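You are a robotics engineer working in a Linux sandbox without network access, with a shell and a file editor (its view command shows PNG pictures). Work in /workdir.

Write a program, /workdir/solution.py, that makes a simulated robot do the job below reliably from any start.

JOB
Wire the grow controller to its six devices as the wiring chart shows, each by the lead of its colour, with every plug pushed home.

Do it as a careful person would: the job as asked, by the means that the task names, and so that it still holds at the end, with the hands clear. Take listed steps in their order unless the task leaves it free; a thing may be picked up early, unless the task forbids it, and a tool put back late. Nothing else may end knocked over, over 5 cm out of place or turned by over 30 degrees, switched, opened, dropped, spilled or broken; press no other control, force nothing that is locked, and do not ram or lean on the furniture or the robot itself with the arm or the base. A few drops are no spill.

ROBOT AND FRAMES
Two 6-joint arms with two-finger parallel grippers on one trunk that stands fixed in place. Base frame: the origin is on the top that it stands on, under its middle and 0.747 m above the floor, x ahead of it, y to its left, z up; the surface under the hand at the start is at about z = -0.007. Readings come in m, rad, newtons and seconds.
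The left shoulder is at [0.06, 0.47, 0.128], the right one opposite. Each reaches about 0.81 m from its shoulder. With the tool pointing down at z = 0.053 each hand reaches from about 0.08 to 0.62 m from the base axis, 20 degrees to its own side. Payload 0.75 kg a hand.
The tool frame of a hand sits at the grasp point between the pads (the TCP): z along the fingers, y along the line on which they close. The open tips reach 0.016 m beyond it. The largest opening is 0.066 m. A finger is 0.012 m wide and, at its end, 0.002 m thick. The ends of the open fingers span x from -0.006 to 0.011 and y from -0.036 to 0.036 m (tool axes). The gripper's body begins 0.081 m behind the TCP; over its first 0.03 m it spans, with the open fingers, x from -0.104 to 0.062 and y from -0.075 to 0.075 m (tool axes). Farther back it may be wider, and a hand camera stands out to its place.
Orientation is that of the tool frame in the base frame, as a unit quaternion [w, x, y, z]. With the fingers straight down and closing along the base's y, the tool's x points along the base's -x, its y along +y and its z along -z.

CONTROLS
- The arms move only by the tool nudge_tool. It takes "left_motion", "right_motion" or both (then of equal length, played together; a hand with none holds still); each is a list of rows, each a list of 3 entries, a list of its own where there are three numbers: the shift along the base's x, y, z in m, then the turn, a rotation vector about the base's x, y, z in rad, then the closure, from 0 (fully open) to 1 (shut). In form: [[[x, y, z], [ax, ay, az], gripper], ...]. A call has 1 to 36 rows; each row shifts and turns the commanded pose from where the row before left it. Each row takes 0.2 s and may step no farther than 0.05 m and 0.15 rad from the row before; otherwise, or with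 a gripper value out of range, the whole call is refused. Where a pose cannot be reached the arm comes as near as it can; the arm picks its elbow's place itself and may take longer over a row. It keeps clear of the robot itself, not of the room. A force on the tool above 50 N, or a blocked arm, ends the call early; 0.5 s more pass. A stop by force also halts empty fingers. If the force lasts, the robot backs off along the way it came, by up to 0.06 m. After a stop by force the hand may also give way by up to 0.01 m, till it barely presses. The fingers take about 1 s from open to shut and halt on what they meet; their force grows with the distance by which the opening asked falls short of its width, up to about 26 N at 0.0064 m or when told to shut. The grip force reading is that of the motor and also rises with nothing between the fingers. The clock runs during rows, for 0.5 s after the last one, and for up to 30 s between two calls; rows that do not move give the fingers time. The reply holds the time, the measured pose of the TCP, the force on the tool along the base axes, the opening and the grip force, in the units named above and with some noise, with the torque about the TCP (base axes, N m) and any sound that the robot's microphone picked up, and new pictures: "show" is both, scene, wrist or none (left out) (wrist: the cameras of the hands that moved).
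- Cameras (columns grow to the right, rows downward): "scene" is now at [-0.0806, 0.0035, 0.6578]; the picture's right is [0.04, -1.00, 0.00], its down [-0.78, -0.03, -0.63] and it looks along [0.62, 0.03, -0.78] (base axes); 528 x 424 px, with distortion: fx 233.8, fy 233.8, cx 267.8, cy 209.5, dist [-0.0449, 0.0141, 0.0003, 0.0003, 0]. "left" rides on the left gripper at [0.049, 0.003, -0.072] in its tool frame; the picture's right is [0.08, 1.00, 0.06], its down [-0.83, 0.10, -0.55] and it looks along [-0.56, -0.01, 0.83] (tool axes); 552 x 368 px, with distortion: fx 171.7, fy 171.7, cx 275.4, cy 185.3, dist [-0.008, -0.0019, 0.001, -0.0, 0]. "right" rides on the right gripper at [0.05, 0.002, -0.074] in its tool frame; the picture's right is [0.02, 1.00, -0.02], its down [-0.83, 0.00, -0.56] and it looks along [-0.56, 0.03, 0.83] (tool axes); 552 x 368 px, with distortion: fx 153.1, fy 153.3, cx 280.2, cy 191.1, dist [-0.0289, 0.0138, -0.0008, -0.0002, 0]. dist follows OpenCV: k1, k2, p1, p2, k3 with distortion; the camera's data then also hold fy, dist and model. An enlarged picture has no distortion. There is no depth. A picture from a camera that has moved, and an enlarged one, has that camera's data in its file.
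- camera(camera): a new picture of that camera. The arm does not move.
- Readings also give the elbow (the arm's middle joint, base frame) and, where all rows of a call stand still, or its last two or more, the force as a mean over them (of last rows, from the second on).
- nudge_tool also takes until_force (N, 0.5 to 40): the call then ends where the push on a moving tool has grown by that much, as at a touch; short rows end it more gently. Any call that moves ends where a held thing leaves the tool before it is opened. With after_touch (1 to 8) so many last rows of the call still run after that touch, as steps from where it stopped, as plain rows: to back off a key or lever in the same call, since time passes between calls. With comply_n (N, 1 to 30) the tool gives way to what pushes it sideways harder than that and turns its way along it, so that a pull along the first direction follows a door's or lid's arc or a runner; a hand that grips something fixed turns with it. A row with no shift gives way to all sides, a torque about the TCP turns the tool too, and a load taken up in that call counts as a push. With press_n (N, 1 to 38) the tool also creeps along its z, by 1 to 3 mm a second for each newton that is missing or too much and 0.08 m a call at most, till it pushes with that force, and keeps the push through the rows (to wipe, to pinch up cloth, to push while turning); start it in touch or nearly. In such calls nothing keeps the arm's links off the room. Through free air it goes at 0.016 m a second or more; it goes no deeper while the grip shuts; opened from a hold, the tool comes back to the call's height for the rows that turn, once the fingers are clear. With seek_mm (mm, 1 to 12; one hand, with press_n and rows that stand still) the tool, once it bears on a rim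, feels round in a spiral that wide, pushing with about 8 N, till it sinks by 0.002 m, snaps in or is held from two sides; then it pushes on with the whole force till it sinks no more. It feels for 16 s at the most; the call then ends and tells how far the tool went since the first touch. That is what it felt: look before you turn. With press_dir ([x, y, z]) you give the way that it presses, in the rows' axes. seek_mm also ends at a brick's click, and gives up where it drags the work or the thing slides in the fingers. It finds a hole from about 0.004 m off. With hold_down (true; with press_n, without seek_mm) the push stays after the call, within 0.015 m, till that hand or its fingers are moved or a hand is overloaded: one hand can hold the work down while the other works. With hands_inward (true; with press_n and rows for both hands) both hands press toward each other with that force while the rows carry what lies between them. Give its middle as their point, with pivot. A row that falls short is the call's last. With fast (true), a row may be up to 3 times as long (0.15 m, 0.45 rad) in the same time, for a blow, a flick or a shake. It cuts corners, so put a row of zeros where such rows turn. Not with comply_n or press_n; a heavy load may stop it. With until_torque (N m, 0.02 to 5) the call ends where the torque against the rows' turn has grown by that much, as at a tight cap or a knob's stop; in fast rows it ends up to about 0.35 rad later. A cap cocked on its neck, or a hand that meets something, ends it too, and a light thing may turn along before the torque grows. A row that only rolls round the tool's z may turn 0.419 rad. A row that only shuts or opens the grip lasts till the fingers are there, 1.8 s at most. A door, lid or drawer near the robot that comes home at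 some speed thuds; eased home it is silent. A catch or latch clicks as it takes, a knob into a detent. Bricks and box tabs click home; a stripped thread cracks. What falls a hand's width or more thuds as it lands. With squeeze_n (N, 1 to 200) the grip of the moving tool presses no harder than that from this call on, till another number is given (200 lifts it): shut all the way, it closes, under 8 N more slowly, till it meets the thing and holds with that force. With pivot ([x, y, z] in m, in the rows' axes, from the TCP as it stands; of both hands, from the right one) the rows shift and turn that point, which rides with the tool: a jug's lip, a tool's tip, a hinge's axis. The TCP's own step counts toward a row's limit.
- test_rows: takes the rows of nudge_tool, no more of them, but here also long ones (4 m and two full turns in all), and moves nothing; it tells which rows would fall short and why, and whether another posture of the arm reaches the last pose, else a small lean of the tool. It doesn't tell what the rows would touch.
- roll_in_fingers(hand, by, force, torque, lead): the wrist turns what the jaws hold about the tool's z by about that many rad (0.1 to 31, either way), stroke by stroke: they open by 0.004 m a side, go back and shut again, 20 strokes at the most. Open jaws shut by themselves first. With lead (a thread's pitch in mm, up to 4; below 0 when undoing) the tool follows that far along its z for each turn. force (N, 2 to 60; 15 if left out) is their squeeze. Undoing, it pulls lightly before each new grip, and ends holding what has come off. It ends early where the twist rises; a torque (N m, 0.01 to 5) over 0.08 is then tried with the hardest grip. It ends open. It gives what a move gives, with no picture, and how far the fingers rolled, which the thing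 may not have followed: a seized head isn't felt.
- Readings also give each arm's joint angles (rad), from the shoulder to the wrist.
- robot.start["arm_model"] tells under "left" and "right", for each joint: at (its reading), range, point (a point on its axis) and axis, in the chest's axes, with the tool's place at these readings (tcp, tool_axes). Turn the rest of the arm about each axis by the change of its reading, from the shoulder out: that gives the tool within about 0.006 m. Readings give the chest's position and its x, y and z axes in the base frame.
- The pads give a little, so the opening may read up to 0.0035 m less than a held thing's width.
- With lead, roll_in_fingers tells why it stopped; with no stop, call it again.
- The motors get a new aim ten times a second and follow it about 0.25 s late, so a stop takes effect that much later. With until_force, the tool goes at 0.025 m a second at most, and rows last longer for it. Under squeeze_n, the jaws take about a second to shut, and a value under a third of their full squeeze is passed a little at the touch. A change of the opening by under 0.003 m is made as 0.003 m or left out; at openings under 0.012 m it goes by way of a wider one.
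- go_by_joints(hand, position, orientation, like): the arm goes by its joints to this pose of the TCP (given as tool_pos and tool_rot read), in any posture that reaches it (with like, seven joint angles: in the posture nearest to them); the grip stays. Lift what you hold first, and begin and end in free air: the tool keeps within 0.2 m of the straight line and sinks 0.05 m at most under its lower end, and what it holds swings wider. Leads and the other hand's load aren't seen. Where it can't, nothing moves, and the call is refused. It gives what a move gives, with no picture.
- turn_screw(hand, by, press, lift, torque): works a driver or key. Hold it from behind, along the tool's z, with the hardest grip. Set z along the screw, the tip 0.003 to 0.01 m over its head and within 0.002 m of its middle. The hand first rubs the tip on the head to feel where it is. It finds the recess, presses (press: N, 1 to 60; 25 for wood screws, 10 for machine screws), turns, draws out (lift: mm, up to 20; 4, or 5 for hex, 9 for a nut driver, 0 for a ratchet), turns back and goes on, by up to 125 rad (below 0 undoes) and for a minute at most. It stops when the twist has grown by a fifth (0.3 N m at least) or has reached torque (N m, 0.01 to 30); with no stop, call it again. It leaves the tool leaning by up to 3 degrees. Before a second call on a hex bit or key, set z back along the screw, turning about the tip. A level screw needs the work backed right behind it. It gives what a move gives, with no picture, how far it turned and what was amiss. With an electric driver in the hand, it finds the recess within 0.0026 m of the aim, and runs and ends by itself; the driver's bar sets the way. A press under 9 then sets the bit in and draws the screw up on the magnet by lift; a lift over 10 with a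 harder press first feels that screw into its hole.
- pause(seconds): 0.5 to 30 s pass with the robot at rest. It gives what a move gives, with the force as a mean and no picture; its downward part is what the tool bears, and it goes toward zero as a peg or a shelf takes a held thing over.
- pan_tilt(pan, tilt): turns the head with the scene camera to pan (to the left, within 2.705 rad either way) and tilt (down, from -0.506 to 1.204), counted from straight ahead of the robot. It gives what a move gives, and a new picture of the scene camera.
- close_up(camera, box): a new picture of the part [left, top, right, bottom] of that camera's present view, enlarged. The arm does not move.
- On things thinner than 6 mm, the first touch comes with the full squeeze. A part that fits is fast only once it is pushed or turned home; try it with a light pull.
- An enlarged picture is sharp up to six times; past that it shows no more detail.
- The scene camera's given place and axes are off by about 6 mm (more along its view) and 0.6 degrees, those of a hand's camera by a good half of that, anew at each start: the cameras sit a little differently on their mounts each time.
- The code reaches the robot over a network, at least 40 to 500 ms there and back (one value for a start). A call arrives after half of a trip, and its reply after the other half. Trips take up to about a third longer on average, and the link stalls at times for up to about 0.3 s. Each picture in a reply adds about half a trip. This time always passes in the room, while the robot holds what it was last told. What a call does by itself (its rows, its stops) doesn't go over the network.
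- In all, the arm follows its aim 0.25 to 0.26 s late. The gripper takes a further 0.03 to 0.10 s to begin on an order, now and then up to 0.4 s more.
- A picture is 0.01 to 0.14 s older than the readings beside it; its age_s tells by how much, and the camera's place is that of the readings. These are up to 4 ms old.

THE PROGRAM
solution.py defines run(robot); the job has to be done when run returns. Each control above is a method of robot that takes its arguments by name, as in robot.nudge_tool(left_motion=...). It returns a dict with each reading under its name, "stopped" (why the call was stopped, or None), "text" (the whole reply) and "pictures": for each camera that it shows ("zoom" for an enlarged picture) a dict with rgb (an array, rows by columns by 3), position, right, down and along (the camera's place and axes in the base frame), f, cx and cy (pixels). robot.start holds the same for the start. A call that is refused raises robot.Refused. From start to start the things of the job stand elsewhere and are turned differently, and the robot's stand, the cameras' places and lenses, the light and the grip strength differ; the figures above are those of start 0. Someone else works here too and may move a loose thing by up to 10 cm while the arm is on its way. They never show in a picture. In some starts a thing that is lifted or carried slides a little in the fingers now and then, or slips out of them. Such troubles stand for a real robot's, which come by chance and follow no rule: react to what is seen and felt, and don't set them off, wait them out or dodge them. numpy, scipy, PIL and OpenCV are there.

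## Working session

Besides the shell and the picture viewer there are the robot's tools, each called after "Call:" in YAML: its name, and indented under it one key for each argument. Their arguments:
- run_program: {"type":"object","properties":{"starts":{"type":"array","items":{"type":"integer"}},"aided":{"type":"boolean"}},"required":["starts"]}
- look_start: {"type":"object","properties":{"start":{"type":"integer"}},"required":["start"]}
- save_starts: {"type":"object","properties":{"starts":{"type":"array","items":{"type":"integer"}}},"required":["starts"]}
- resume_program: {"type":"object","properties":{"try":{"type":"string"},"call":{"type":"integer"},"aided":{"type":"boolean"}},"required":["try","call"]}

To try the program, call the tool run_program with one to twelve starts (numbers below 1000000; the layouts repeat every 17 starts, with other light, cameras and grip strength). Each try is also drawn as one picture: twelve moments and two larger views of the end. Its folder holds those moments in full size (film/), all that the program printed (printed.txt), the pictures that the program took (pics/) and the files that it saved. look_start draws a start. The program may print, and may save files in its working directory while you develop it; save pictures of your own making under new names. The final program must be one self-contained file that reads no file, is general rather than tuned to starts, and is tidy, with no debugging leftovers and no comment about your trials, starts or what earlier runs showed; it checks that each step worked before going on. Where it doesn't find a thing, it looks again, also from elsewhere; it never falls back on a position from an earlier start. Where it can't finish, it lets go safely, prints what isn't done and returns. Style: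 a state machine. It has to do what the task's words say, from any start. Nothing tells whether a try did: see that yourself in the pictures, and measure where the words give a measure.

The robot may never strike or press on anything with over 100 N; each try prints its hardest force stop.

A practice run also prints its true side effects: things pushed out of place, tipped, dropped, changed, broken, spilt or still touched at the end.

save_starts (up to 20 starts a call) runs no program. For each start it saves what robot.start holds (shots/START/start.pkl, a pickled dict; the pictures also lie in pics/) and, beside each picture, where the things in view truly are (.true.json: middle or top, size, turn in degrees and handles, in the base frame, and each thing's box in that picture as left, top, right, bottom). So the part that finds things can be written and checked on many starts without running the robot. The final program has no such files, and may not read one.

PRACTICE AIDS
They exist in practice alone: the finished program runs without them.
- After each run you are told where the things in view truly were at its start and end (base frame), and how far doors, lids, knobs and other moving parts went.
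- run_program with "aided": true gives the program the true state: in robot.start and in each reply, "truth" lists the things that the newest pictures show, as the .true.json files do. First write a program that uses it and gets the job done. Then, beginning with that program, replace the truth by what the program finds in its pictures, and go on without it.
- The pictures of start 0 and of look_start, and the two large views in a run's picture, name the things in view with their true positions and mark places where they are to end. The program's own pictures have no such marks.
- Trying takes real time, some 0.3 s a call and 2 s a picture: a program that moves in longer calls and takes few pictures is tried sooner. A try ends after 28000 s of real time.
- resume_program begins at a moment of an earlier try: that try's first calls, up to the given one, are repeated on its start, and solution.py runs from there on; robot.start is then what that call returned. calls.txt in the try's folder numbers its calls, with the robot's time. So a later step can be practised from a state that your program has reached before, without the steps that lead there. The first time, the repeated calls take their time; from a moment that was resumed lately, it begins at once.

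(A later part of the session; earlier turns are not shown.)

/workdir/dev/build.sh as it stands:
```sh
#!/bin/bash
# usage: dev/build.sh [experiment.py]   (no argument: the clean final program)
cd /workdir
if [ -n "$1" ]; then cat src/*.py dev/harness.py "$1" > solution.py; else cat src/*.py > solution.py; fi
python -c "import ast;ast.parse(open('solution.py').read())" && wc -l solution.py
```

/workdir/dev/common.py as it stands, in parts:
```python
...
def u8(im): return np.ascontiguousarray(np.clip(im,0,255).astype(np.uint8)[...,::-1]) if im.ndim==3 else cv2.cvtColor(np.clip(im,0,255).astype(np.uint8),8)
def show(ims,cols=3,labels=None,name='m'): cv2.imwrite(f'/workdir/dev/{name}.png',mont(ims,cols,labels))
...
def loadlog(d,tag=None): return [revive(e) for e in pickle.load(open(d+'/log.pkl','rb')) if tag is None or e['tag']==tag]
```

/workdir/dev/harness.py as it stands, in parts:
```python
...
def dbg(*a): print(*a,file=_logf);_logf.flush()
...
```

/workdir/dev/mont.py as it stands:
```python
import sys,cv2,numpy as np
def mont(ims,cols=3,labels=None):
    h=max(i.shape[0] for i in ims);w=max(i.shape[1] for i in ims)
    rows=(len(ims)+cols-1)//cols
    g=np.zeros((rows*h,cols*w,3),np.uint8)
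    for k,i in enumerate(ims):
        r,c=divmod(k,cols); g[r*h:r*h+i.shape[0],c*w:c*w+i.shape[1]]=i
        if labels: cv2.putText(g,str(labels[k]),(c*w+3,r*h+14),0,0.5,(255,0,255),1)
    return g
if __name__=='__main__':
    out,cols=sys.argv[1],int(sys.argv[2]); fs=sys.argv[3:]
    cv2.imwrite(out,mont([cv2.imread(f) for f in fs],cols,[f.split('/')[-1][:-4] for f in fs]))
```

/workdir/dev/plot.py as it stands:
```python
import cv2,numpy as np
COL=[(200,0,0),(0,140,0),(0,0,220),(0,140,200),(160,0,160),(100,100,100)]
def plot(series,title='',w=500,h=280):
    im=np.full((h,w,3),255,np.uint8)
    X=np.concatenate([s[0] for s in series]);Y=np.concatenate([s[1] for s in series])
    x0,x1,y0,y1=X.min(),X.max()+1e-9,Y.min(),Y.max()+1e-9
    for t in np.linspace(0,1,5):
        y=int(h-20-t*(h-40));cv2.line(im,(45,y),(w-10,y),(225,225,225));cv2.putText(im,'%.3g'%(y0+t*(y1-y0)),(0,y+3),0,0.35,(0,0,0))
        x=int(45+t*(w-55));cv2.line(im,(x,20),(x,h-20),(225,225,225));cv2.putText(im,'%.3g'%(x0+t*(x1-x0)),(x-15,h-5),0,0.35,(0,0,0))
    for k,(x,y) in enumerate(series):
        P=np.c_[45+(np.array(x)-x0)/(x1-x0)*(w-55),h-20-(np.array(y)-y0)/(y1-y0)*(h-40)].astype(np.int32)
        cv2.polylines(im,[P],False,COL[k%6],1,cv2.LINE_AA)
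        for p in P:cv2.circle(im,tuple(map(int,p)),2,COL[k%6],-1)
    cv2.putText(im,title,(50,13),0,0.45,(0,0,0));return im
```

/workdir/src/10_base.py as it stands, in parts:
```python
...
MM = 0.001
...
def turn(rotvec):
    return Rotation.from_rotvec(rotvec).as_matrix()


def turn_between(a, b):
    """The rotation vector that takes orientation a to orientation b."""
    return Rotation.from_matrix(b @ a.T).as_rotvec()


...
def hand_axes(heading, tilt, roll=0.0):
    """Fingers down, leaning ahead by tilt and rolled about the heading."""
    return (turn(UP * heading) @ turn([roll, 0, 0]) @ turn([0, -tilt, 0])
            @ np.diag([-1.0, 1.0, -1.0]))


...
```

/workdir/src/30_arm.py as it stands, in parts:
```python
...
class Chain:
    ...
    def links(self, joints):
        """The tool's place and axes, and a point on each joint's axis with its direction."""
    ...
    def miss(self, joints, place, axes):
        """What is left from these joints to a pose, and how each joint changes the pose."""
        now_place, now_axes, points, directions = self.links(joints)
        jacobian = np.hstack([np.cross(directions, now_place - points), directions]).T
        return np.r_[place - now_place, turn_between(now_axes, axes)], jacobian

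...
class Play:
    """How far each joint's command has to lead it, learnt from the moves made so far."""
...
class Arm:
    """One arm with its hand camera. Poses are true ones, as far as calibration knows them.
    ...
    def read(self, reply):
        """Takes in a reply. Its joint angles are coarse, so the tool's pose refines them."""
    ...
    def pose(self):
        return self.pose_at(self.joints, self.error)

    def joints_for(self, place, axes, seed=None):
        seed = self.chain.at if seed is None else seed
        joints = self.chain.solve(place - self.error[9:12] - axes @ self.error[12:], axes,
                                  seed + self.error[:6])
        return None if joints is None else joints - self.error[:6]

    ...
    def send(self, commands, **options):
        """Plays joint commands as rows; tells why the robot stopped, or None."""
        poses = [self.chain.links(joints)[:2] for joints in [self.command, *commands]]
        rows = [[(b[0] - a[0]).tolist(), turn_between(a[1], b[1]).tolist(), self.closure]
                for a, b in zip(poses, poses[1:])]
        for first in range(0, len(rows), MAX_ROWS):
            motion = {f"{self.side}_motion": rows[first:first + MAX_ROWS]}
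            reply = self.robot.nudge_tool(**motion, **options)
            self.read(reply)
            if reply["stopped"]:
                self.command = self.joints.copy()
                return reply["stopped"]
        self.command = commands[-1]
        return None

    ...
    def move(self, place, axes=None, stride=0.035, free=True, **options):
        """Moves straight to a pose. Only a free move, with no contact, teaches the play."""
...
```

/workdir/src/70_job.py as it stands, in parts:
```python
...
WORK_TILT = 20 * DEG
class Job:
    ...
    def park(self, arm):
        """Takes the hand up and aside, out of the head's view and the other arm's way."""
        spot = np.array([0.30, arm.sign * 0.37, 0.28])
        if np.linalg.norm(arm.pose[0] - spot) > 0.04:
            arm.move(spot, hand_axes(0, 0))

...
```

```bash
cd /workdir; grep -v solve runs/010_start17/log.txt; cat > dev/snaps.py <<'E'
from common import *
L=loadlog(sys.argv[1],'snap');sel=eval(sys.argv[2]) if len(sys.argv)>2 else slice(None)
L=L[sel] if isinstance(sel,slice) else [L[i] for i in sel]
sc=float(sys.argv[3]) if len(sys.argv)>3 else .6
show([cv2.resize(u8(e['view'].rgb),None,fx=sc,fy=sc,interpolation=cv2.INTER_AREA)[::-1,::-1] for e in L],int(1700/(552*sc)),['%d %s'%(e['call'],e['name']) for e in L])
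E
python dev/snaps.py runs/010_start17
```

```text
camera left [ 47.83   2.41 -71.09] shift [-1.27 -3.24  6.1 ]
  [27] move left [318. 144.  90.] err [-2.   1.6 -0.6] w 65.6
  [29] move left [309. 166.  42.] err [-0.5 -0.9 -0.4] w 29.6
    hover grip pt [308.5  165.05  29.62] truth [309. 166.   0.] {'yaw': -103.0, 'tilt': 90} F [-0.9, -2.2, 5.6]
  [31] move left [309. 166.  20.] err [-0.9  0.3  0.1] w 29.6
    low grip pt [308.12 166.3    8.1 ] truth [309. 166.   0.] {'yaw': -103.0, 'tilt': 90} F [-0.5, -2.0, 6.6]
  [33] move left [309. 166.  16.] err [ 1.7 -2.1  1.3] w 29.6
  [34] move left [309. 166.  14.] err [ 1.5 -0.3 -0.3] w 29.6
  [35] move left [309. 166.  12.] err [1.4 0.7 0.3] w 28.9
  [36] move left [309. 166.  10.] err [1.5 0.4 2.3] w 28.1
  [37] move left [309. 166.   8.] err [1.4 0.4 4.2] w 28.1
    gripped grip pt [310.65 165.72   0.25] truth [309. 167.   0.] {'yaw': -103.0, 'tilt': 90} F [-0.6, 0.4, 14.7]
Traceback (most recent call last):
  File "solution.py", line 862, in run
    try: main(Spy(robot))
         ~~~~^^^^^^^^^^^^
  File "solution.py", line 893, in main
    arm.move(p+.06*UP,ax);snap('lifted')
    ~~~~~~~~^^^^^^^^^^^^^
  File "solution.py", line 844, in g
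    out=f(*a,**kw);after(out,*a,**kw);return out
  File "solution.py", line 539, in move
    stopped = self.send(np.where(senses, path + self.play.leads(path, senses), self.command),
  File "solution.py", line 505, in send
    reply = self.robot.nudge_tool(**motion, **options)
  File "solution.py", line 833, in g
    t=time.time();r=f(**kw);Spy.n+=1;s.note(r)
                    ~^^^^^^
Refused: row 1 steps farther than a row can; nothing moved

calls 39 real 43 sim 47.7
```

```bash
cd /workdir; python - <<'E'
s=open('src/30_arm.py').read()
s=s.replace('''        rows = [[(b[0] - a[0]).tolist(), turn_between(a[1], b[1]).tolist(), self.closure]
                for a, b in zip(poses, poses[1:])]
''','''        rows = []
        for a, b in zip(poses, poses[1:]):
            shift, twist = b[0] - a[0], turn_between(a[1], b[1])
            parts = 1 + int(max(np.linalg.norm(shift) / 0.048, np.linalg.norm(twist) / 0.145))
            rows += [[(shift / parts).tolist(), (twist / parts).tolist(), self.closure]] * parts
''')
open('src/30_arm.py','w').write(s)
E
dev/build.sh dev/e_ins.py
```

```text
902 solution.py
```

Call:
run_program:
  starts: [17]
  aided: true

```text
start 17: the program ran to its end; ended at 93 s after 82 calls; force stops 0; side effects: none; picture: runs/011_start17/film.png
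truly, at the start (base frame, m): red lead middle [0.208, 0.208, -0.004]; red plug middle [0.293, 0.205, 0.0], turned -121.0 degrees; red plug middle [0.309, 0.166, 0.0], turned -103.0 degrees; blue lead middle [0.287, -0.073, -0.003]; blue plug middle [0.393, -0.015, 0.0], turned -71.0 degrees; blue plug middle [0.369, -0.122, 0.0], turned -97.0 degrees; yellow lead middle [0.249, 0.367, -0.004]; yellow plug middle [0.338, 0.302, 0.0], turned -138.0 degrees; yellow plug middle [0.291, 0.291, 0.0], turned -130.0 degrees; black lead middle [0.358, -0.283, -0.004]; black plug middle [0.441, -0.218, 0.0], turned -61.0 degrees; black plug middle [0.436, -0.246, 0.0], turned -39.0 degrees; white lead middle [0.295, 0.056, -0.004]; white plug middle [0.388, 0.079, 0.0], turned -100.0 degrees; white plug middle [0.399, 0.032, 0.0], turned -90.0 degrees; green lead middle [0.328, -0.122, -0.004]
truly, at the end (base frame, m): red lead middle [0.306, 0.081, -0.003]; red plug middle [0.321, 0.207, 0.0], turned -25.0 degrees; red plug middle [0.426, 0.05, 0.004], turned -106.0 degrees; blue lead middle [0.287, -0.073, -0.003]; blue plug middle [0.393, -0.015, 0.0], turned -71.0 degrees; blue plug middle [0.369, -0.122, 0.0], turned -97.0 degrees; yellow lead middle [0.249, 0.367, -0.004]; yellow plug middle [0.338, 0.302, 0.0], turned -138.0 degrees; yellow plug middle [0.291, 0.291, 0.0], turned -130.0 degrees; black lead middle [0.358, -0.283, -0.004]; black plug middle [0.441, -0.218, 0.0], turned -61.0 degrees; black plug middle [0.436, -0.246, 0.0], turned -39.0 degrees; white lead middle [0.296, 0.056, -0.004]; white plug middle [0.389, 0.079, 0.0], turned -98.0 degrees; white plug middle [0.399, 0.032, 0.0], turned -90.0 degrees; green lead middle [0.328, -0.122, -0.004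]
```

```bash
cd /workdir; grep -v solve runs/011_start17/log.txt | tail -n +12; python dev/snaps.py runs/011_start17
```

```text
  [38] move left [309. 166.  12.] err [ 0.4 -0.6  0.8] w 30.3
  [39] move left [309. 166.  10.] err [ 0.3 -0.8  2.7] w 30.4
  [40] move left [309. 166.   8.] err [ 0.  -0.9  4.9] w 30.8
    gripped grip pt [310.64 168.2    0.75] truth [309. 169.   0.] {'yaw': -103.0, 'tilt': 90} F [-7.5, 9.7, 19.1]
  [43] move left [309. 166.  72.] err [ 0.4 -0.1  1.8] w 11.7
    lifted grip pt [309.46 165.86  61.81] truth [308. 167.  61.] {'yaw': -103.0, 'tilt': 90} F [0.3, -0.7, -8.7]
socket [450.42  52.21  31.  ]
  [45] move left [399.  47.  63.] err [-0.6 -0.1  0.9] w 11.7
  [46] move left [414.  48.  43.] err [ 1.1 -2.3  0.9] w 11.7
  [47] move left [421.  49.  43.] err [-0.5 -0.8 -0.4] w 11.7
  [48] move left [421.  49.  43.] err [-0.2 -0.8 -0.6] w 11.7
  [49] move left [421.  49.  43.] err [-2.2  2.6 -4.2] w 11.7
  [50] move left [421.  49.  43.] err [ 0.9 -2.   0.8] w 11.7
    pre grip pt [422.04  47.12  31.78] truth [421.  48.  31.] {'yaw': -84.0, 'tilt': 90} F [0.8, -2.8, -4.8]
  [52] move left [425.  50.  43.] err [-0.7 -0.8 -1.4] w 11.7
    d-4 grip pt [424.33  48.82  29.6 ] truth [423.  51.  29.] {'yaw': -84.0, 'tilt': 90} F [-8.6, 13.1, 1.2]
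      tip [-4.79 -0.67 -1.38]
  [54] move left [428.  50.  43.] err [-2.5  0.5 -2.7] w 11.7
    d-1 grip pt [425.57  50.39  28.34] truth [424.  52.  28.] {'yaw': -84.0, 'tilt': 90} F [-10.0, 13.8, 0.4]
      tip [-3.41  0.76 -2.66]
  [56] move left [431.  50.  43.] err [-3.2 -0.3 -2.6] w 11.7
    d2 grip pt [427.81  49.91  28.42] truth [427.  52.  28.] {'yaw': -84.0, 'tilt': 90} F [-13.6, 17.0, -0.1]
      tip [-1.22  0.   -2.57]
  [58] move left [434.  51.  43.] err [-6.  -1.  -2.2] w 11.7
    d5 grip pt [427.96  49.49  28.75] truth [427.  51.  28.] {'yaw': -84.0, 'tilt': 90} F [-17.3, 18.7, 0.5]
      tip [-1.12 -0.39 -2.32]
  [60] move left [437.  51.  43.] err [-8.7 -1.7 -1.9] w 11.7
    d8 grip pt [428.11  49.15  29.08] truth [427.  51.  28.] {'yaw': -83.0, 'tilt': 90} F [-22.9, 22.1, 3.1]
      tip [-1.01 -0.64 -2.19]
  [62] move left [440.  51.  43.] err [-11.7  -2.6  -2.7] w 12.1
    d11 grip pt [428.07  48.59  28.29] truth [427.  51.  28.] {'yaw': -82.0, 'tilt': 91} F [-17.9, 10.6, 7.9]
      tip [-1.1  -1.1  -3.09]
  [64] move left [443.  51.  43.] err [-13.9  -3.4  -6.6] w 12.4
    d14 grip pt [428.78  48.14  24.38] truth [427.  50.  24.] {'yaw': -85.0, 'tilt': 103} F [-23.9, 19.5, 4.4]
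      tip [-0.45 -1.62 -7.13]
  [66] move left [446.  52.  43.] err [-14.7  -4.1 -10.4] w 12.1
    d17 grip pt [430.86  47.76  20.64] truth [428.  50.  21.] {'yaw': -92.0, 'tilt': 114} F [-29.0, 26.5, 0.1]
      tip [  1.58  -2.33 -10.95]
  [68] move left [449.  52.  43.] err [-17.6  -4.6  -8.8] w 12.1
    d20 grip pt [430.92  47.59  22.18] truth [428.  50.  23.] {'yaw': -91.0, 'tilt': 113} F [-30.1, 27.5, -8.9]
      tip [ 1.61 -2.55 -9.61]
  [70] move left [452.  52.  43.] err [-17.1  -4.1 -14.4] w 12.1
    d23 grip pt [434.36  48.44  16.63] truth [431.  50.  18.] {'yaw': -107.0, 'tilt': 128} F [-29.4, 26.4, -2.1]
      tip [  5.12  -2.05 -15.21]
  [72] move left [455.  53.  43.] err [-19.7  -4.  -13.2] w 12.1
    d26 grip pt [434.66  48.8   17.77] truth [431.  50.  19.] {'yaw': -107.0, 'tilt': 128} F [-24.7, 18.1, -8.5]
      tip [  5.45  -1.71 -14.21]
  [74] move left [458.  53.  43.] err [-22.6  -4.5 -13.1] w 12.1
    d29 grip pt [434.64  48.57  17.94] truth [431.  50.  19.] {'yaw': -107.0, 'tilt': 128} F [-35.5, 30.7, -10.4]
      tip [  5.41  -1.91 -14.12]
  [76] move left [461.  53.  43.] err [-21.5  -4.2 -17.3] w 12.2
    d32 grip pt [438.72  49.34  13.68] truth [434.  51.  15.] {'yaw': -127.0, 'tilt': 142} F [-34.9, 29.1, -0.8]
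      tip [  9.54  -1.5  -18.48]
  [78] move left [438.  49.  25.] err [0.6 0.3 0.1] w 11.7
    open grip pt [438.68  48.75  13.67] truth [427.  49.   4.] {'yaw': -106.0, 'tilt': 106} F [9.7, -14.4, -1.2]
  [81] move left [429.  48.  55.] err [ 0.2 -0.2 -4.6] w 21.8
    away grip pt [428.91  47.57  39.09] truth [426.  50.   4.] {'yaw': -106.0, 'tilt': 105} F [2.5, -2.3, -7.8]
calls 82 real 129 sim 92.8
```

```bash
cd /workdir; python dev/snaps.py runs/011_start17 "[0,1,2,3,4,5,6,7,8]" 1
```

```text
(no output)
```

View /workdir/dev/m.png

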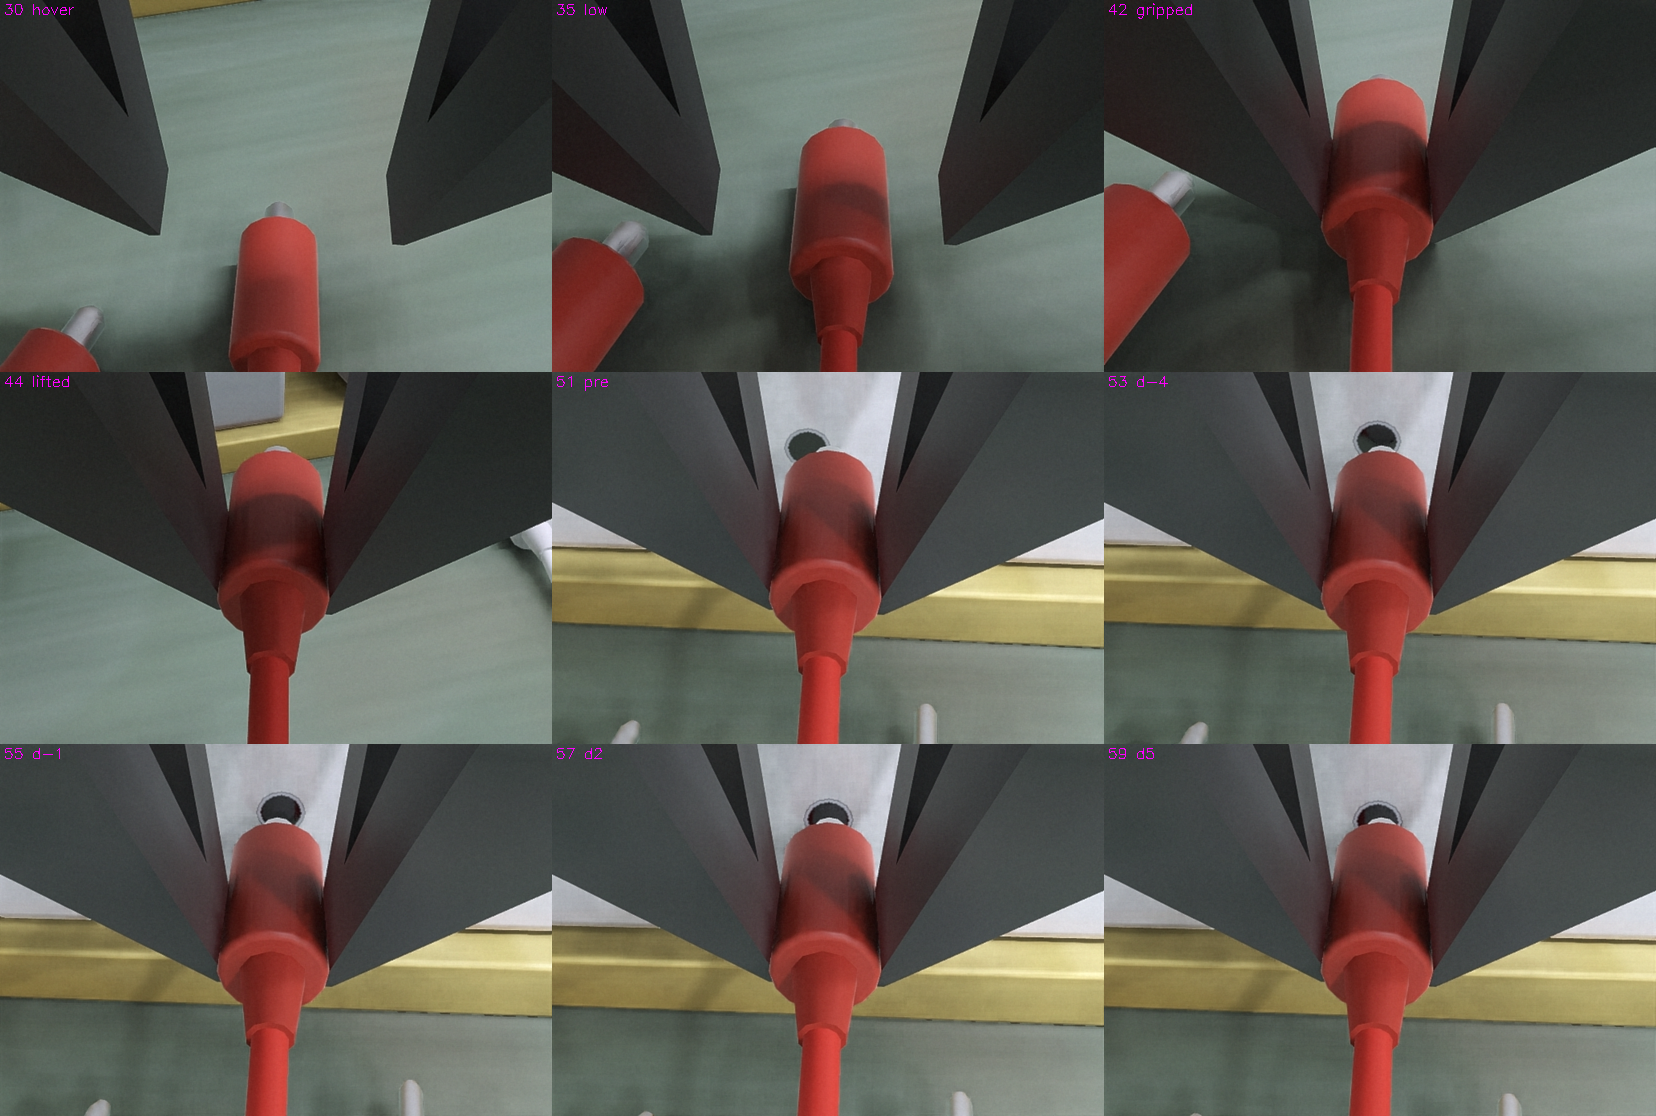

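```bash
cd /workdir; cat > /tmp/a.py <<'E'
import sys;sys.path.insert(0,'dev')
from common import *
np.set_printoptions(precision=1,suppress=True,linewidth=220,formatter={'float':lambda x:'%6.1f'%x})
L=loadlog('runs/011_start17','move');p=None
for e in L:
    if e['side']!='left':continue
    if p is not None and e['call']<60: print(e['call'],'dq',1000*(e['q']-p['q']).clip(-.099,.099),'dcmd',1000*(e['cmd']-p['cmd']).clip(-.099,.099),'lead',1000*(e['cmd']-e['q']))
    p=e
print(e['q'])
E
python /tmp/a.py; grep -i -m3 "" runs/011_start17/calls.txt; python - <<'E'
import pickle
L=pickle.load(open('/workdir/runs/011_start17/log.pkl','rb'))
print([e for e in L if e['tag']=='call' and e['call']==56][0]['r']['text'][:900])
E
```

```text
10 dq [  99.0   99.0  -46.7  -17.5  -99.0   99.0] dcmd [  99.0   99.0  -70.5   -4.2  -99.0   99.0] lead [   1.5   14.8  -13.3    4.9   -6.1    0.3]
15 dq [  99.0   99.0  -99.0  -99.0   99.0   99.0] dcmd [  99.0   99.0  -99.0  -99.0   99.0   99.0] lead [   1.8   12.2  -26.6   -0.2   11.1    3.7]
17 dq [ -99.0  -99.0   99.0   99.0  -99.0  -99.0] dcmd [ -99.0  -99.0   99.0   99.0  -99.0  -99.0] lead [   0.1  -19.5    1.6   -9.9   -2.2    8.4]
19 dq [  99.0  -79.6   95.8  -99.0   99.0   99.0] dcmd [  99.0  -72.1   96.4  -99.0   99.0   99.0] lead [   1.9  -12.0    2.1   -1.4    0.7    8.2]
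21 dq [ -99.0   34.3   99.0   99.0  -99.0  -99.0] dcmd [ -99.0   72.8   99.0   99.0  -99.0  -99.0] lead [  -4.7   26.4   -7.8   -2.1   -6.1    0.5]
23 dq [  99.0   99.0  -99.0    4.3   99.0   99.0] dcmd [  99.0   99.0  -99.0   13.7   99.0   99.0] lead [  -0.8   18.5  -30.4    7.3   12.8    1.4]
25 dq [  99.0   99.0  -99.0   39.8   99.0    2.1] dcmd [  99.0   99.0  -99.0   42.2   99.0   -6.8] lead [  -0.1   18.3  -38.5    9.7   15.1   -7.5]
27 dq [ -19.5  -99.0   99.0  -31.3  -99.0  -17.4] dcmd [ -24.5  -99.0   99.0  -36.1  -99.0  -14.8] lead [  -5.0  -11.0   -6.6    4.8   -2.5   -5.0]
29 dq [ -32.0   -9.8   99.0  -19.1  -99.0  -99.0] dcmd [ -32.2   25.0   99.0  -22.7  -99.0  -99.0] lead [  -5.2   23.8  -12.4    1.3    2.1   -8.0]
31 dq [  -1.2   44.6   24.3  -31.4  -63.5   45.8] dcmd [  -0.6   49.4   18.6  -34.7  -62.9   51.3] lead [  -4.6   28.6  -18.1   -2.0    2.8   -2.6]
32 dq [  -4.3    5.8  -11.4    2.6    1.0  -18.3] dcmd [   0.0    3.3  -21.5   -0.7    9.3   -6.9] lead [  -0.2   26.0  -28.2   -5.3   11.1    8.8]
33 dq [   1.1    2.1    4.2   -2.8    2.7   12.0] dcmd [   5.0    0.0   18.8    0.0    0.0    5.8] lead [   3.7   24.0  -13.7   -2.5    8.4    2.7]
34 dq [   1.8   -5.6    3.3   -2.1    5.3    2.2] dcmd [   0.0  -37.1    0.4    0.0    0.0    0.0] lead [   1.9   -7.5  -16.5   -0.5    3.1    0.5]
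36 dq [  -0.1   13.4    3.5  -11.5  -22.7   13.5] dcmd [   0.0   46.7    2.8   -7.6  -19.7    9.3] lead [   2.0   25.8  -17.2    3.4    6.1   -3.7]
37 dq [   0.3    7.6   -0.1   -4.0   -5.7    6.3] dcmd [   0.0    4.8    0.0    0.0   -5.8    1.4] lead [   1.7   23.0  -17.2    7.4    6.0   -8.6]
38 dq [   2.1   -0.1    1.6   -8.1   -2.1    9.8] dcmd [   0.0    4.8    3.1    0.0   -5.8    4.9] lead [  -0.4   27.9  -15.7   15.5    2.3  -13.5]
39 dq [   0.2    0.0    0.6   -0.2   -2.1   -0.6] dcmd [  -4.3    4.9    1.5  -11.0   -5.8    4.9] lead [  -4.9   32.8  -14.8    4.7   -1.4   -8.0]
40 dq [   0.9   -1.8    2.5   -2.8   -2.7    3.4] dcmd [   0.0    4.9    1.5    0.0   -5.8    5.0] lead [  -5.8   39.5  -15.8    7.5   -4.5   -6.4]
43 dq [  -3.0  -99.0  -70.0   99.0   99.0  -99.0] dcmd [   4.3  -99.0  -82.0   95.3   99.0  -99.0] lead [   1.4   -4.7  -27.8    2.8   11.1   -2.5]
45 dq [   2.0   99.0  -99.0    8.1   99.0   99.0] dcmd [  -2.9   99.0  -99.0   12.3   99.0   99.0] lead [  -3.5   20.8  -39.3    6.9   18.4   -0.4]
46 dq [ -26.3   54.7  -27.6   -2.8  -38.0  -16.7] dcmd [ -26.1   50.5  -20.7   -6.9  -50.1  -19.1] lead [  -3.3   16.6  -32.4    2.9    6.3   -2.8]
47 dq [  -9.7    9.5  -12.3   -1.1    4.8   -4.7] dcmd [ -12.1   11.2  -19.2    8.2   20.1  -15.7] lead [  -5.7   18.3  -39.3   12.1   21.6  -13.8]
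48 dq [  -0.2    3.5   -5.9    0.5    6.2   -2.6] dcmd [  -0.7    0.0   -1.0    0.0    1.8   -2.2] lead [  -6.2   14.8  -34.4   11.6   17.2  -13.4]
49 dq [  -1.6    0.3    9.7    4.9    4.9   -5.9] dcmd [   0.0  -33.3   25.9    0.0    0.0    0.0] lead [  -4.6  -18.7  -18.1    6.7   12.2   -7.5]
50 dq [  -0.7    0.4  -16.2    0.8   -5.3   -1.3] dcmd [   0.0    0.0  -25.5    0.0  -12.7   -0.4] lead [  -3.9  -19.1  -27.4    6.0    4.8   -6.6]
52 dq [  -4.8    5.4   -2.4   -1.1   -0.1   -5.5] dcmd [  -6.8   40.4  -11.1    0.0   15.8   -9.0] lead [  -5.9   15.9  -36.1    7.1   20.7  -10.0]
54 dq [  -3.3    2.0    0.6   -0.3    0.1   -3.4] dcmd [  -5.0    5.4   -9.8    3.3    2.6   -6.7] lead [  -7.6   19.3  -46.4   10.7   23.1  -13.4]
56 dq [  -3.2    4.8   -9.0    1.4    1.2   -6.8] dcmd [  -5.0    5.5  -10.0    1.5    2.6   -6.7] lead [  -9.4   19.9  -47.4   10.8   24.6  -13.3]
58 dq [  -0.9    2.9   -7.4    4.6    6.4   -2.8] dcmd [  -5.0    5.5  -10.1    1.5    2.7   -6.7] lead [ -13.5   22.5  -50.1    7.7   21.0  -17.2]
[   1.0    0.7    1.2   -0.4    1.2    1.2]
1 1.8 s nudge_tool
2 5.2 s nudge_tool
3 6.5 s pan_tilt
time: 65.4
left_tool_pos: [0.4248, 0.0507, 0.0414]
left_tool_rot: [0.188, -0.03, 0.981, 0.026]
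left_wrist_force: [-13.6, 17.0, -0.1]
left_torque: [-0.2, -0.22, -0.08]
left_grip_width: 0.0117
left_finger_force: 20.7
left_joint angles: [0.977, 0.688, 0.0, 1.206, -0.386, 1.115, 1.185]
left_elbow: [0.1921, 0.274, 0.322]
right_tool_pos: [0.2973, -0.371, 0.2881]
right_tool_rot: [0.0, -0.001, 1.0, 0.01]
right_wrist_force: [11.5, 6.8, 6.1]
right_torque: [0.11, -0.42, -0.04]
right_grip_width: 0.066
right_finger_force: 0.0
right_joint angles: [0.38, -0.323, 0.0, 1.705, 0.019, 1.754, 0.382]
right_elbow: [0.0241, -0.484, 0.431]
left joints allow a turn about the tool's z of: [4.189, -1.745]
chest position: [0.0002, 0.0002, 0.1281]
chest axes: [[1.0, 0.0, 0.0], [0.0, 1.0, 0.0], [0.0, 0.0, 1.0]]
head pan, tilt: [0.0, 0.92]
```

```bash
cd /workdir; cat > /tmp/a.py <<'E'
import sys;sys.path.insert(0,'dev')
from common import *
from plot import plot
np.set_printoptions(precision=1,suppress=True,linewidth=220,formatter={'float':lambda x:'%6.1f'%x})
class Rb: start=pickle.load(open('shots/0/start.pkl','rb'))
A=Arm(Rb,'left');L=[(t,r) for t,s,r in pickle.load(open('runs/008_start0/log.pkl','rb')) if 'cmd' in r]
Q=[];C=[];T=[]
for t,r in L:
    A.read(r);Q.append(A.joints);C.append(r['cmd']);J=A.chain.miss(A.joints,np.zeros(3),np.eye(3))[1];T.append(-J.T@np.r_[r['left_wrist_force'],r['left_torque']])
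Q=np.array(Q);C=np.array(C);T=np.array(T);q0=C[23];n=np.arange(len(Q))
K=[np.polyfit((C-Q)[:,j],T[:,j],1)[0] for j in range(6)];print(K)
show([plot([(n,1000*(C-q0)[:,j].clip(-.04,.04)),(n,1000*(Q-q0)[:,j].clip(-.04,.04))],'j%d'%j,1700,230) for j in range(6)],1)
E
python /tmp/a.py
```

```text
[np.float64(17.491775433340667), np.float64(52.22176826495026), np.float64(406.33114996387457), np.float64(1.2203995178708695), np.float64(63.0146726913661), np.float64(4.200271315751548)]
```

View /workdir/dev/m.png

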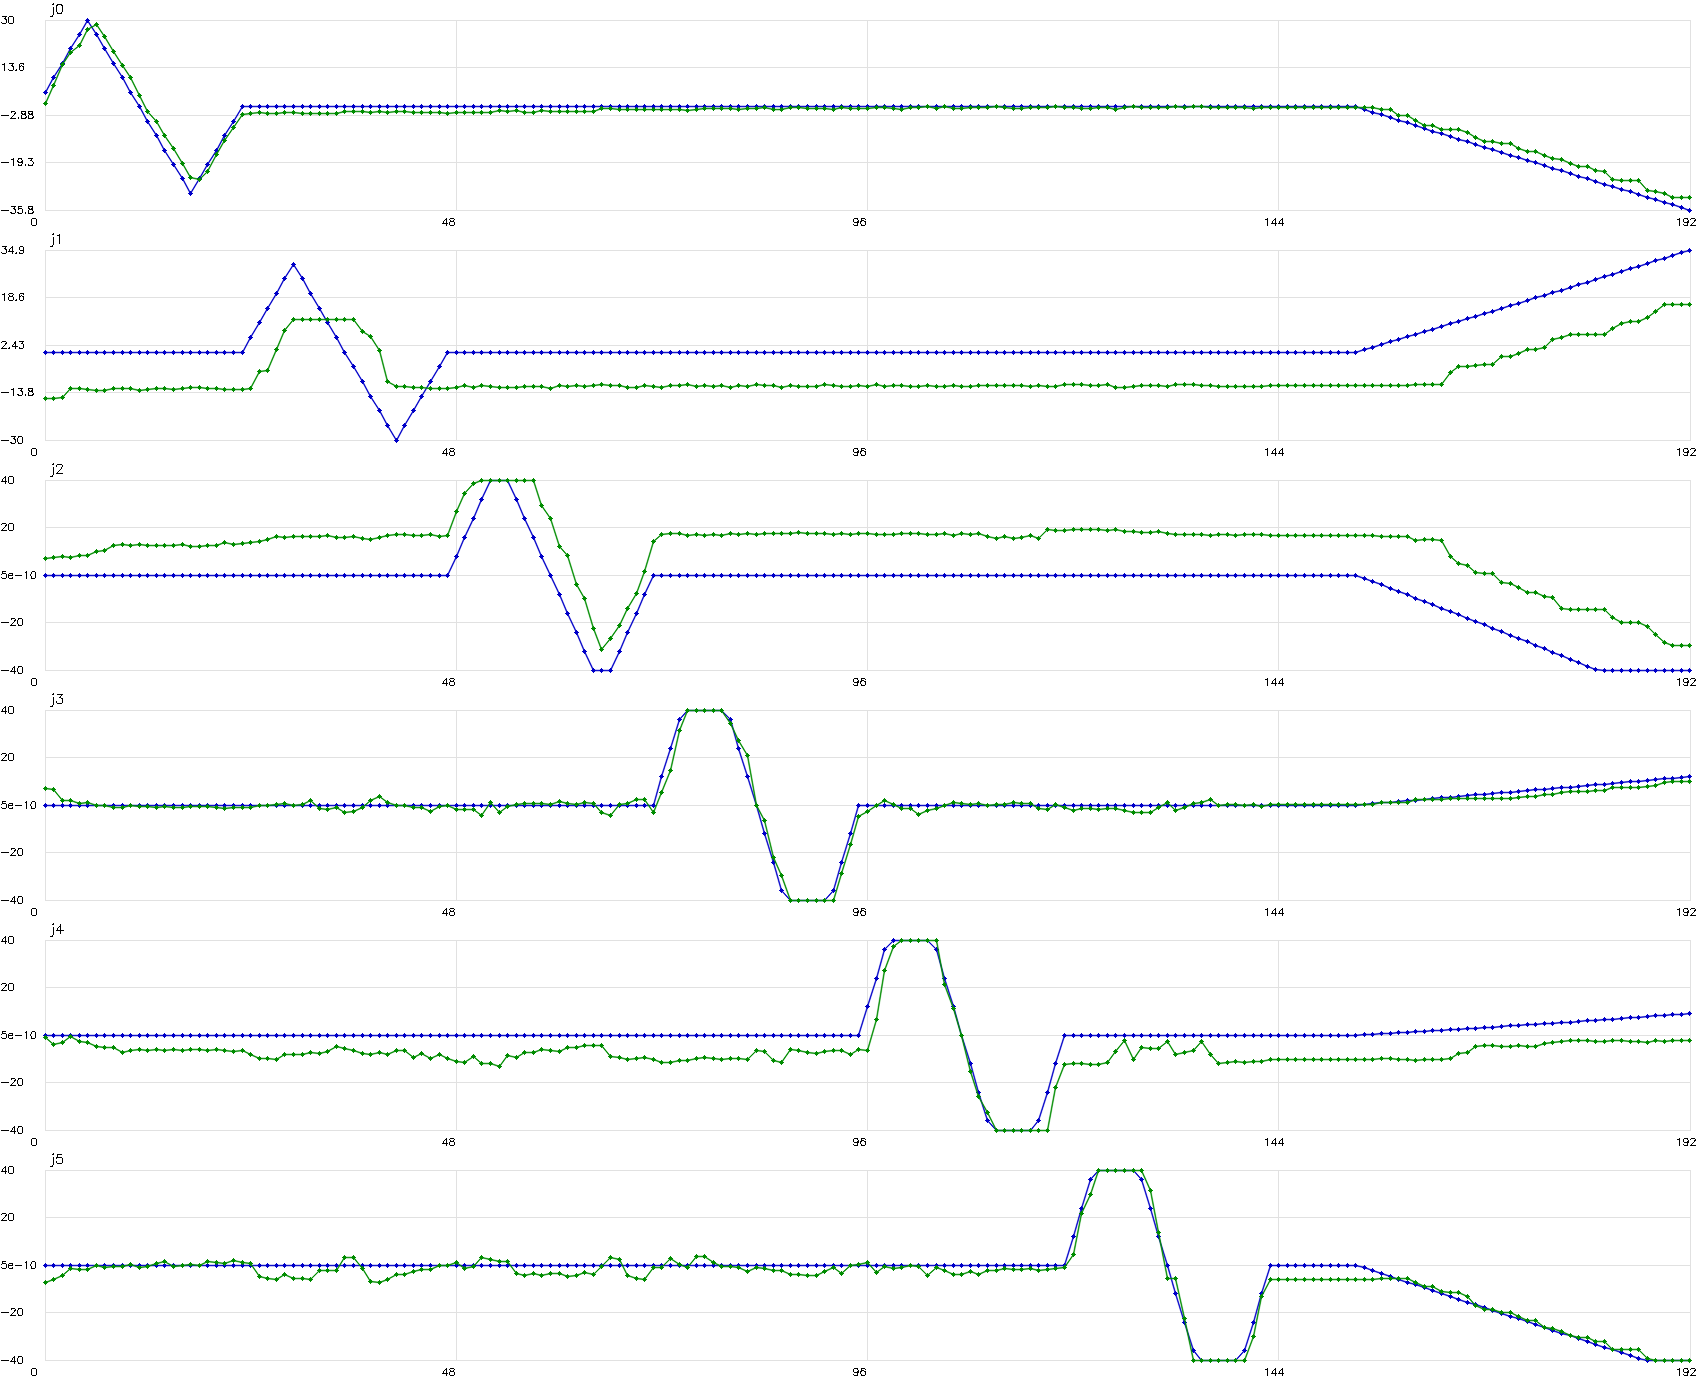

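```bash
cd /workdir; cat > dev/e_rep.py <<'E'
def main(robot):
    global VERBOSE
    VERBOSE=False
    job=Job(robot);arm=job.arms[0];job.park(job.arms[1]);rng=np.random.default_rng(0)
    ax=hand_axes(0,WORK_TILT);P=np.array([.37,.04,.07]);arm.move(P,ax);TIP=ax.T@[.0215,0,-.0116];H=Play.FRICTION
    def prof(name,p):
        Q=lambda d:arm.joints_for(p+[d*MM,0,0],ax);q=Q(0);s=np.sign(q-Q(-15));F=lambda ds:[Q(d)+s*H for d in ds]
        back=[Q(-8)-s*H,Q(-15)-s*H,Q(-15)-s*H]
        dith=lambda a,n,rep=1,lo=0:[q+(-1)**k*s*a*(lo+(1-lo)*(1-k/n)) for k in range(n) for _ in range(rep)]+[q]
        return {'1row':back+F([0]),'3row':back+F([-10,-5,0]),'ease':back+F(-15*np.linspace(.87,0,8)**2),'slow':back+F(range(-14,1)),
          'dith':back+F([-7])+dith(H+.012,12),'dith2':back+F([-7])+dith(H+.010,10,2,.3),'dith24':back+F([-7])+dith(H+.015,24,1,.2),
          'j6':back+F([-10,-5,0])+[q+s*H*[0,.3,0,0,0,0]+[0,0,0,0,0,.03*(-1)**k] for k in range(6)]+[q]}[name]
    for name in('1row','3row','ease','slow','dith','dith2','dith24','j6'):
        E=[];D=[]
        for k in range(10):
            p=P+rng.uniform(-1,1,3)*MM;arm.send(prof(name,p));E.append((arm.pose[0]+arm.pose[1]@TIP-p-ax@TIP)/MM);D.append(1000*(arm.joints-arm.joints_for(p,ax)))
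        dbg(name,'mean',np.mean(E,0),'sd',np.std(E,0),'joint mean',np.mean(D,0).round(1),'sd',np.std(D,0).round(1))
E
dev/build.sh dev/e_rep.py
```

```text
891 solution.py
```

Call:
run_program:
  starts: [17,34]
  aided: true

```text
start 17: the program ran to its end; ended at 314 s after 82 calls; force stops 0; side effects: none; picture: runs/012_start17/film.png
truly, at the start (base frame, m): red lead middle [0.208, 0.208, -0.004]; red plug middle [0.293, 0.205, 0.0], turned -121.0 degrees; red plug middle [0.309, 0.166, 0.0], turned -103.0 degrees; blue lead middle [0.287, -0.073, -0.003]; blue plug middle [0.393, -0.015, 0.0], turned -71.0 degrees; blue plug middle [0.369, -0.122, 0.0], turned -97.0 degrees; yellow lead middle [0.249, 0.367, -0.004]; yellow plug middle [0.338, 0.302, 0.0], turned -138.0 degrees; yellow plug middle [0.291, 0.291, 0.0], turned -130.0 degrees; black lead middle [0.358, -0.283, -0.004]; black plug middle [0.441, -0.218, 0.0], turned -61.0 degrees; black plug middle [0.436, -0.246, 0.0], turned -39.0 degrees; white lead middle [0.295, 0.056, -0.004]; white plug middle [0.388, 0.079, 0.0], turned -100.0 degrees; white plug middle [0.399, 0.032, 0.0], turned -90.0 degrees; green lead middle [0.328, -0.122, -0.004]
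truly, at the end (base frame, m): red lead middle [0.208, 0.208, -0.004]; red plug middle [0.293, 0.205, 0.0], turned -121.0 degrees; red plug middle [0.309, 0.166, 0.0], turned -103.0 degrees; blue lead middle [0.287, -0.073, -0.003]; blue plug middle [0.393, -0.015, 0.0], turned -71.0 degrees; blue plug middle [0.369, -0.122, 0.0], turned -97.0 degrees; yellow lead middle [0.249, 0.367, -0.004]; yellow plug middle [0.338, 0.302, 0.0], turned -138.0 degrees; yellow plug middle [0.291, 0.291, 0.0], turned -130.0 degrees; black lead middle [0.358, -0.283, -0.004]; black plug middle [0.441, -0.218, 0.0], turned -61.0 degrees; black plug middle [0.436, -0.246, 0.0], turned -39.0 degrees; white lead middle [0.295, 0.056, -0.004]; white plug middle [0.388, 0.079, 0.0], turned -100.0 degrees; white plug middle [0.399, 0.032, 0.0], turned -90.0 degrees; green lead middle [0.328, -0.122, -0.004]

start 34: the program ran to its end; ended at 299 s after 82 calls; force stops 0; side effects: none; picture: runs/012_start34/film.png
truly, at the start (base frame, m): red lead middle [0.208, 0.207, -0.004]; red plug middle [0.295, 0.206, 0.0], turned -118.0 degrees; red plug middle [0.307, 0.167, 0.0], turned -102.0 degrees; blue lead middle [0.286, -0.073, -0.003]; blue plug middle [0.391, -0.016, 0.0], turned -71.0 degrees; blue plug middle [0.369, -0.123, 0.0], turned -98.0 degrees; yellow lead middle [0.249, 0.367, -0.004]; yellow plug middle [0.337, 0.303, 0.0], turned -138.0 degrees; yellow plug middle [0.291, 0.29, 0.0], turned -130.0 degrees; black lead middle [0.361, -0.28, -0.004]; black plug middle [0.44, -0.218, 0.0], turned -62.0 degrees; black plug middle [0.446, -0.243, 0.0], turned -45.0 degrees; white lead middle [0.296, 0.056, -0.004]; white plug middle [0.388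, 0.079, 0.0], turned -99.0 degrees; white plug middle [0.399, 0.032, 0.0], turned -90.0 degrees; green lead middle [0.328, -0.122, -0.004]
truly, at the end (base frame, m): red lead middle [0.208, 0.207, -0.004]; red plug middle [0.295, 0.206, 0.0], turned -118.0 degrees; red plug middle [0.307, 0.167, 0.0], turned -102.0 degrees; blue lead middle [0.286, -0.073, -0.003]; blue plug middle [0.391, -0.016, 0.0], turned -71.0 degrees; blue plug middle [0.369, -0.123, 0.0], turned -98.0 degrees; yellow lead middle [0.249, 0.367, -0.004]; yellow plug middle [0.337, 0.303, 0.0], turned -138.0 degrees; yellow plug middle [0.291, 0.29, 0.0], turned -130.0 degrees; black lead middle [0.361, -0.28, -0.004]; black plug middle [0.44, -0.218, 0.0], turned -62.0 degrees; black plug middle [0.446, -0.243, 0.0], turned -45.0 degrees; white lead middle [0.296, 0.056, -0.004]; white plug middle [0.388, 0.079, 0.0], turned -99.0 degrees; white plug middle [0.399, 0.032, 0.0], turned -90.0 degrees; green lead middle [0.328, -0.122, -0.004]
```

```bash
cd /workdir; cat runs/012_start*/log.txt
```

```text
1row mean [-3.2   4.6  -8.41] sd [0.55 0.61 0.51] joint mean [  2.1   0.2  28.   -5.5 -12.    7.2] sd [1.6 2.  2.7 1.1 3.  3.3]
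3row mean [-2.54  3.77 -8.29] sd [0.47 0.66 0.58] joint mean [ 1.3  3.5 21.4 -3.4 -9.3  5.7] sd [1.2 2.4 4.5 2.  4.4 4.1]
ease mean [-2.41  3.32 -7.54] sd [0.33 0.21 0.51] joint mean [ 2.7  4.5 17.8 -6.3 -6.   8.7] sd [0.9 2.  3.8 1.1 4.8 3.5]
slow mean [-2.16  2.61 -6.27] sd [0.35 0.45 0.53] joint mean [ 4.8  7.7  8.4 -9.8  3.4 11.5] sd [1.  2.2 4.4 2.3 5.  3.5]
dith mean [-1.2   1.61 -4.95] sd [0.45 0.84 1.41] joint mean [  5.5  10.5   0.1 -13.    8.2  15.1] sd [0.6 2.3 2.4 1.8 2.7 1.8]
dith2 mean [-1.52  1.03 -8.16] sd [0.84 0.48 1.36] joint mean [  7.2  15.6   2.9 -16.    1.6  18.8] sd [1.5 1.9 2.7 1.3 3.3 2.6]
dith24 mean [ 0.15  0.75 -7.31] sd [0.5  0.66 1.53] joint mean [  5.4  16.8  -1.2 -18.1   1.5  19.9] sd [0.8 2.6 2.6 1.9 2.1 2.4]
j6 mean [ 0.07 -0.82 -4.71] sd [0.5 0.4 1.4] joint mean [  6.5  14.6  -6.  -16.9   3.6  11.1] sd [0.7 2.4 1.9 1.5 1.5 3.1]
calls 82 real 199 sim 313.6
1row mean [-3.11  3.98 -8.5 ] sd [0.57 0.61 0.61] joint mean [ 2.7  2.7 23.8 -5.4 -9.5  6.2] sd [1.2 1.9 3.1 0.8 3.3 3.6]
3row mean [-2.78  4.02 -8.93] sd [0.4  0.61 0.46] joint mean [  2.    3.2  24.6  -5.5 -11.7   7.5] sd [0.9 3.  5.3 1.1 4.4 3.5]
ease mean [-2.19  2.95 -8.11] sd [0.34 0.53 0.57] joint mean [ 2.5  6.9 15.3 -5.8 -5.6  8.4] sd [1.5 2.5 4.  2.7 4.3 3.8]
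slow mean [-2.37  2.28 -6.72] sd [0.19 0.62 0.61] joint mean [ 5.1  8.   9.5 -9.3  1.2  9.3] sd [1.4 2.5 5.8 2.1 5.8 4. ]
dith mean [-1.19  1.42 -5.79] sd [0.58 0.67 1.36] joint mean [  5.5  11.    2.3 -13.5   4.3  13.8] sd [1.  2.2 2.1 1.7 1.6 1.9]
dith2 mean [-1.08  0.46 -8.44] sd [0.67 0.6  1.6 ] joint mean [  6.8  17.8   0.2 -15.7   1.5  14.5] sd [1.  3.2 2.7 1.2 1.8 2. ]
dith24 mean [-0.34 -0.21 -7.34] sd [0.44 0.56 0.82] joint mean [  6.7  18.3  -3.8 -17.    2.3  18.2] sd [1.1 1.1 2.4 1.2 2.4 2.1]
j6 mean [-0.5  -1.27 -5.65] sd [0.42 0.71 0.82] joint mean [  7.9  16.8  -6.7 -17.    3.8  10.6] sd [0.8 2.4 2.6 1.7 1.4 4.1]
calls 82 real 194 sim 299.0
```

```bash
cd /workdir; cat > /tmp/a.py <<'E'
import sys;sys.path.insert(0,'dev')
from common import *
from plot import plot
class Rb: start=pickle.load(open('shots/17/start.pkl','rb'))
A=Arm(Rb,'left');L=[e for e in pickle.load(open('runs/012_start17/log.pkl','rb')) if e['tag']=='call' and 'left_motion' in e['kw']]
p,R=A.chain.links(A.command)[:2];E=[];T=[]
for e in L:
    for row in e['kw']['left_motion']: p=p+row[0];R=turn(row[1])@R
    r=e['r'];A.read(r);m,J=A.chain.miss(A.joints,p,R);E.append(1000*m);T.append(-J.T@np.r_[r['left_wrist_force'],r['left_torque']])
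E=np.array(E);T=np.array(T);n=np.arange(len(E))
show([plot([(n,E[:,j]) for j in range(3)],'cmd-meas pos',800,300),plot([(n,E[:,j]) for j in range(3,6)],'cmd-meas rot',800,300),plot([(n,T[:,j]) for j in range(3)],'tau123',800,300),plot([(n,T[:,j]) for j in range(3,6)],'tau456',800,300)],2)
E
python /tmp/a.py
```

```text
(no output)
```

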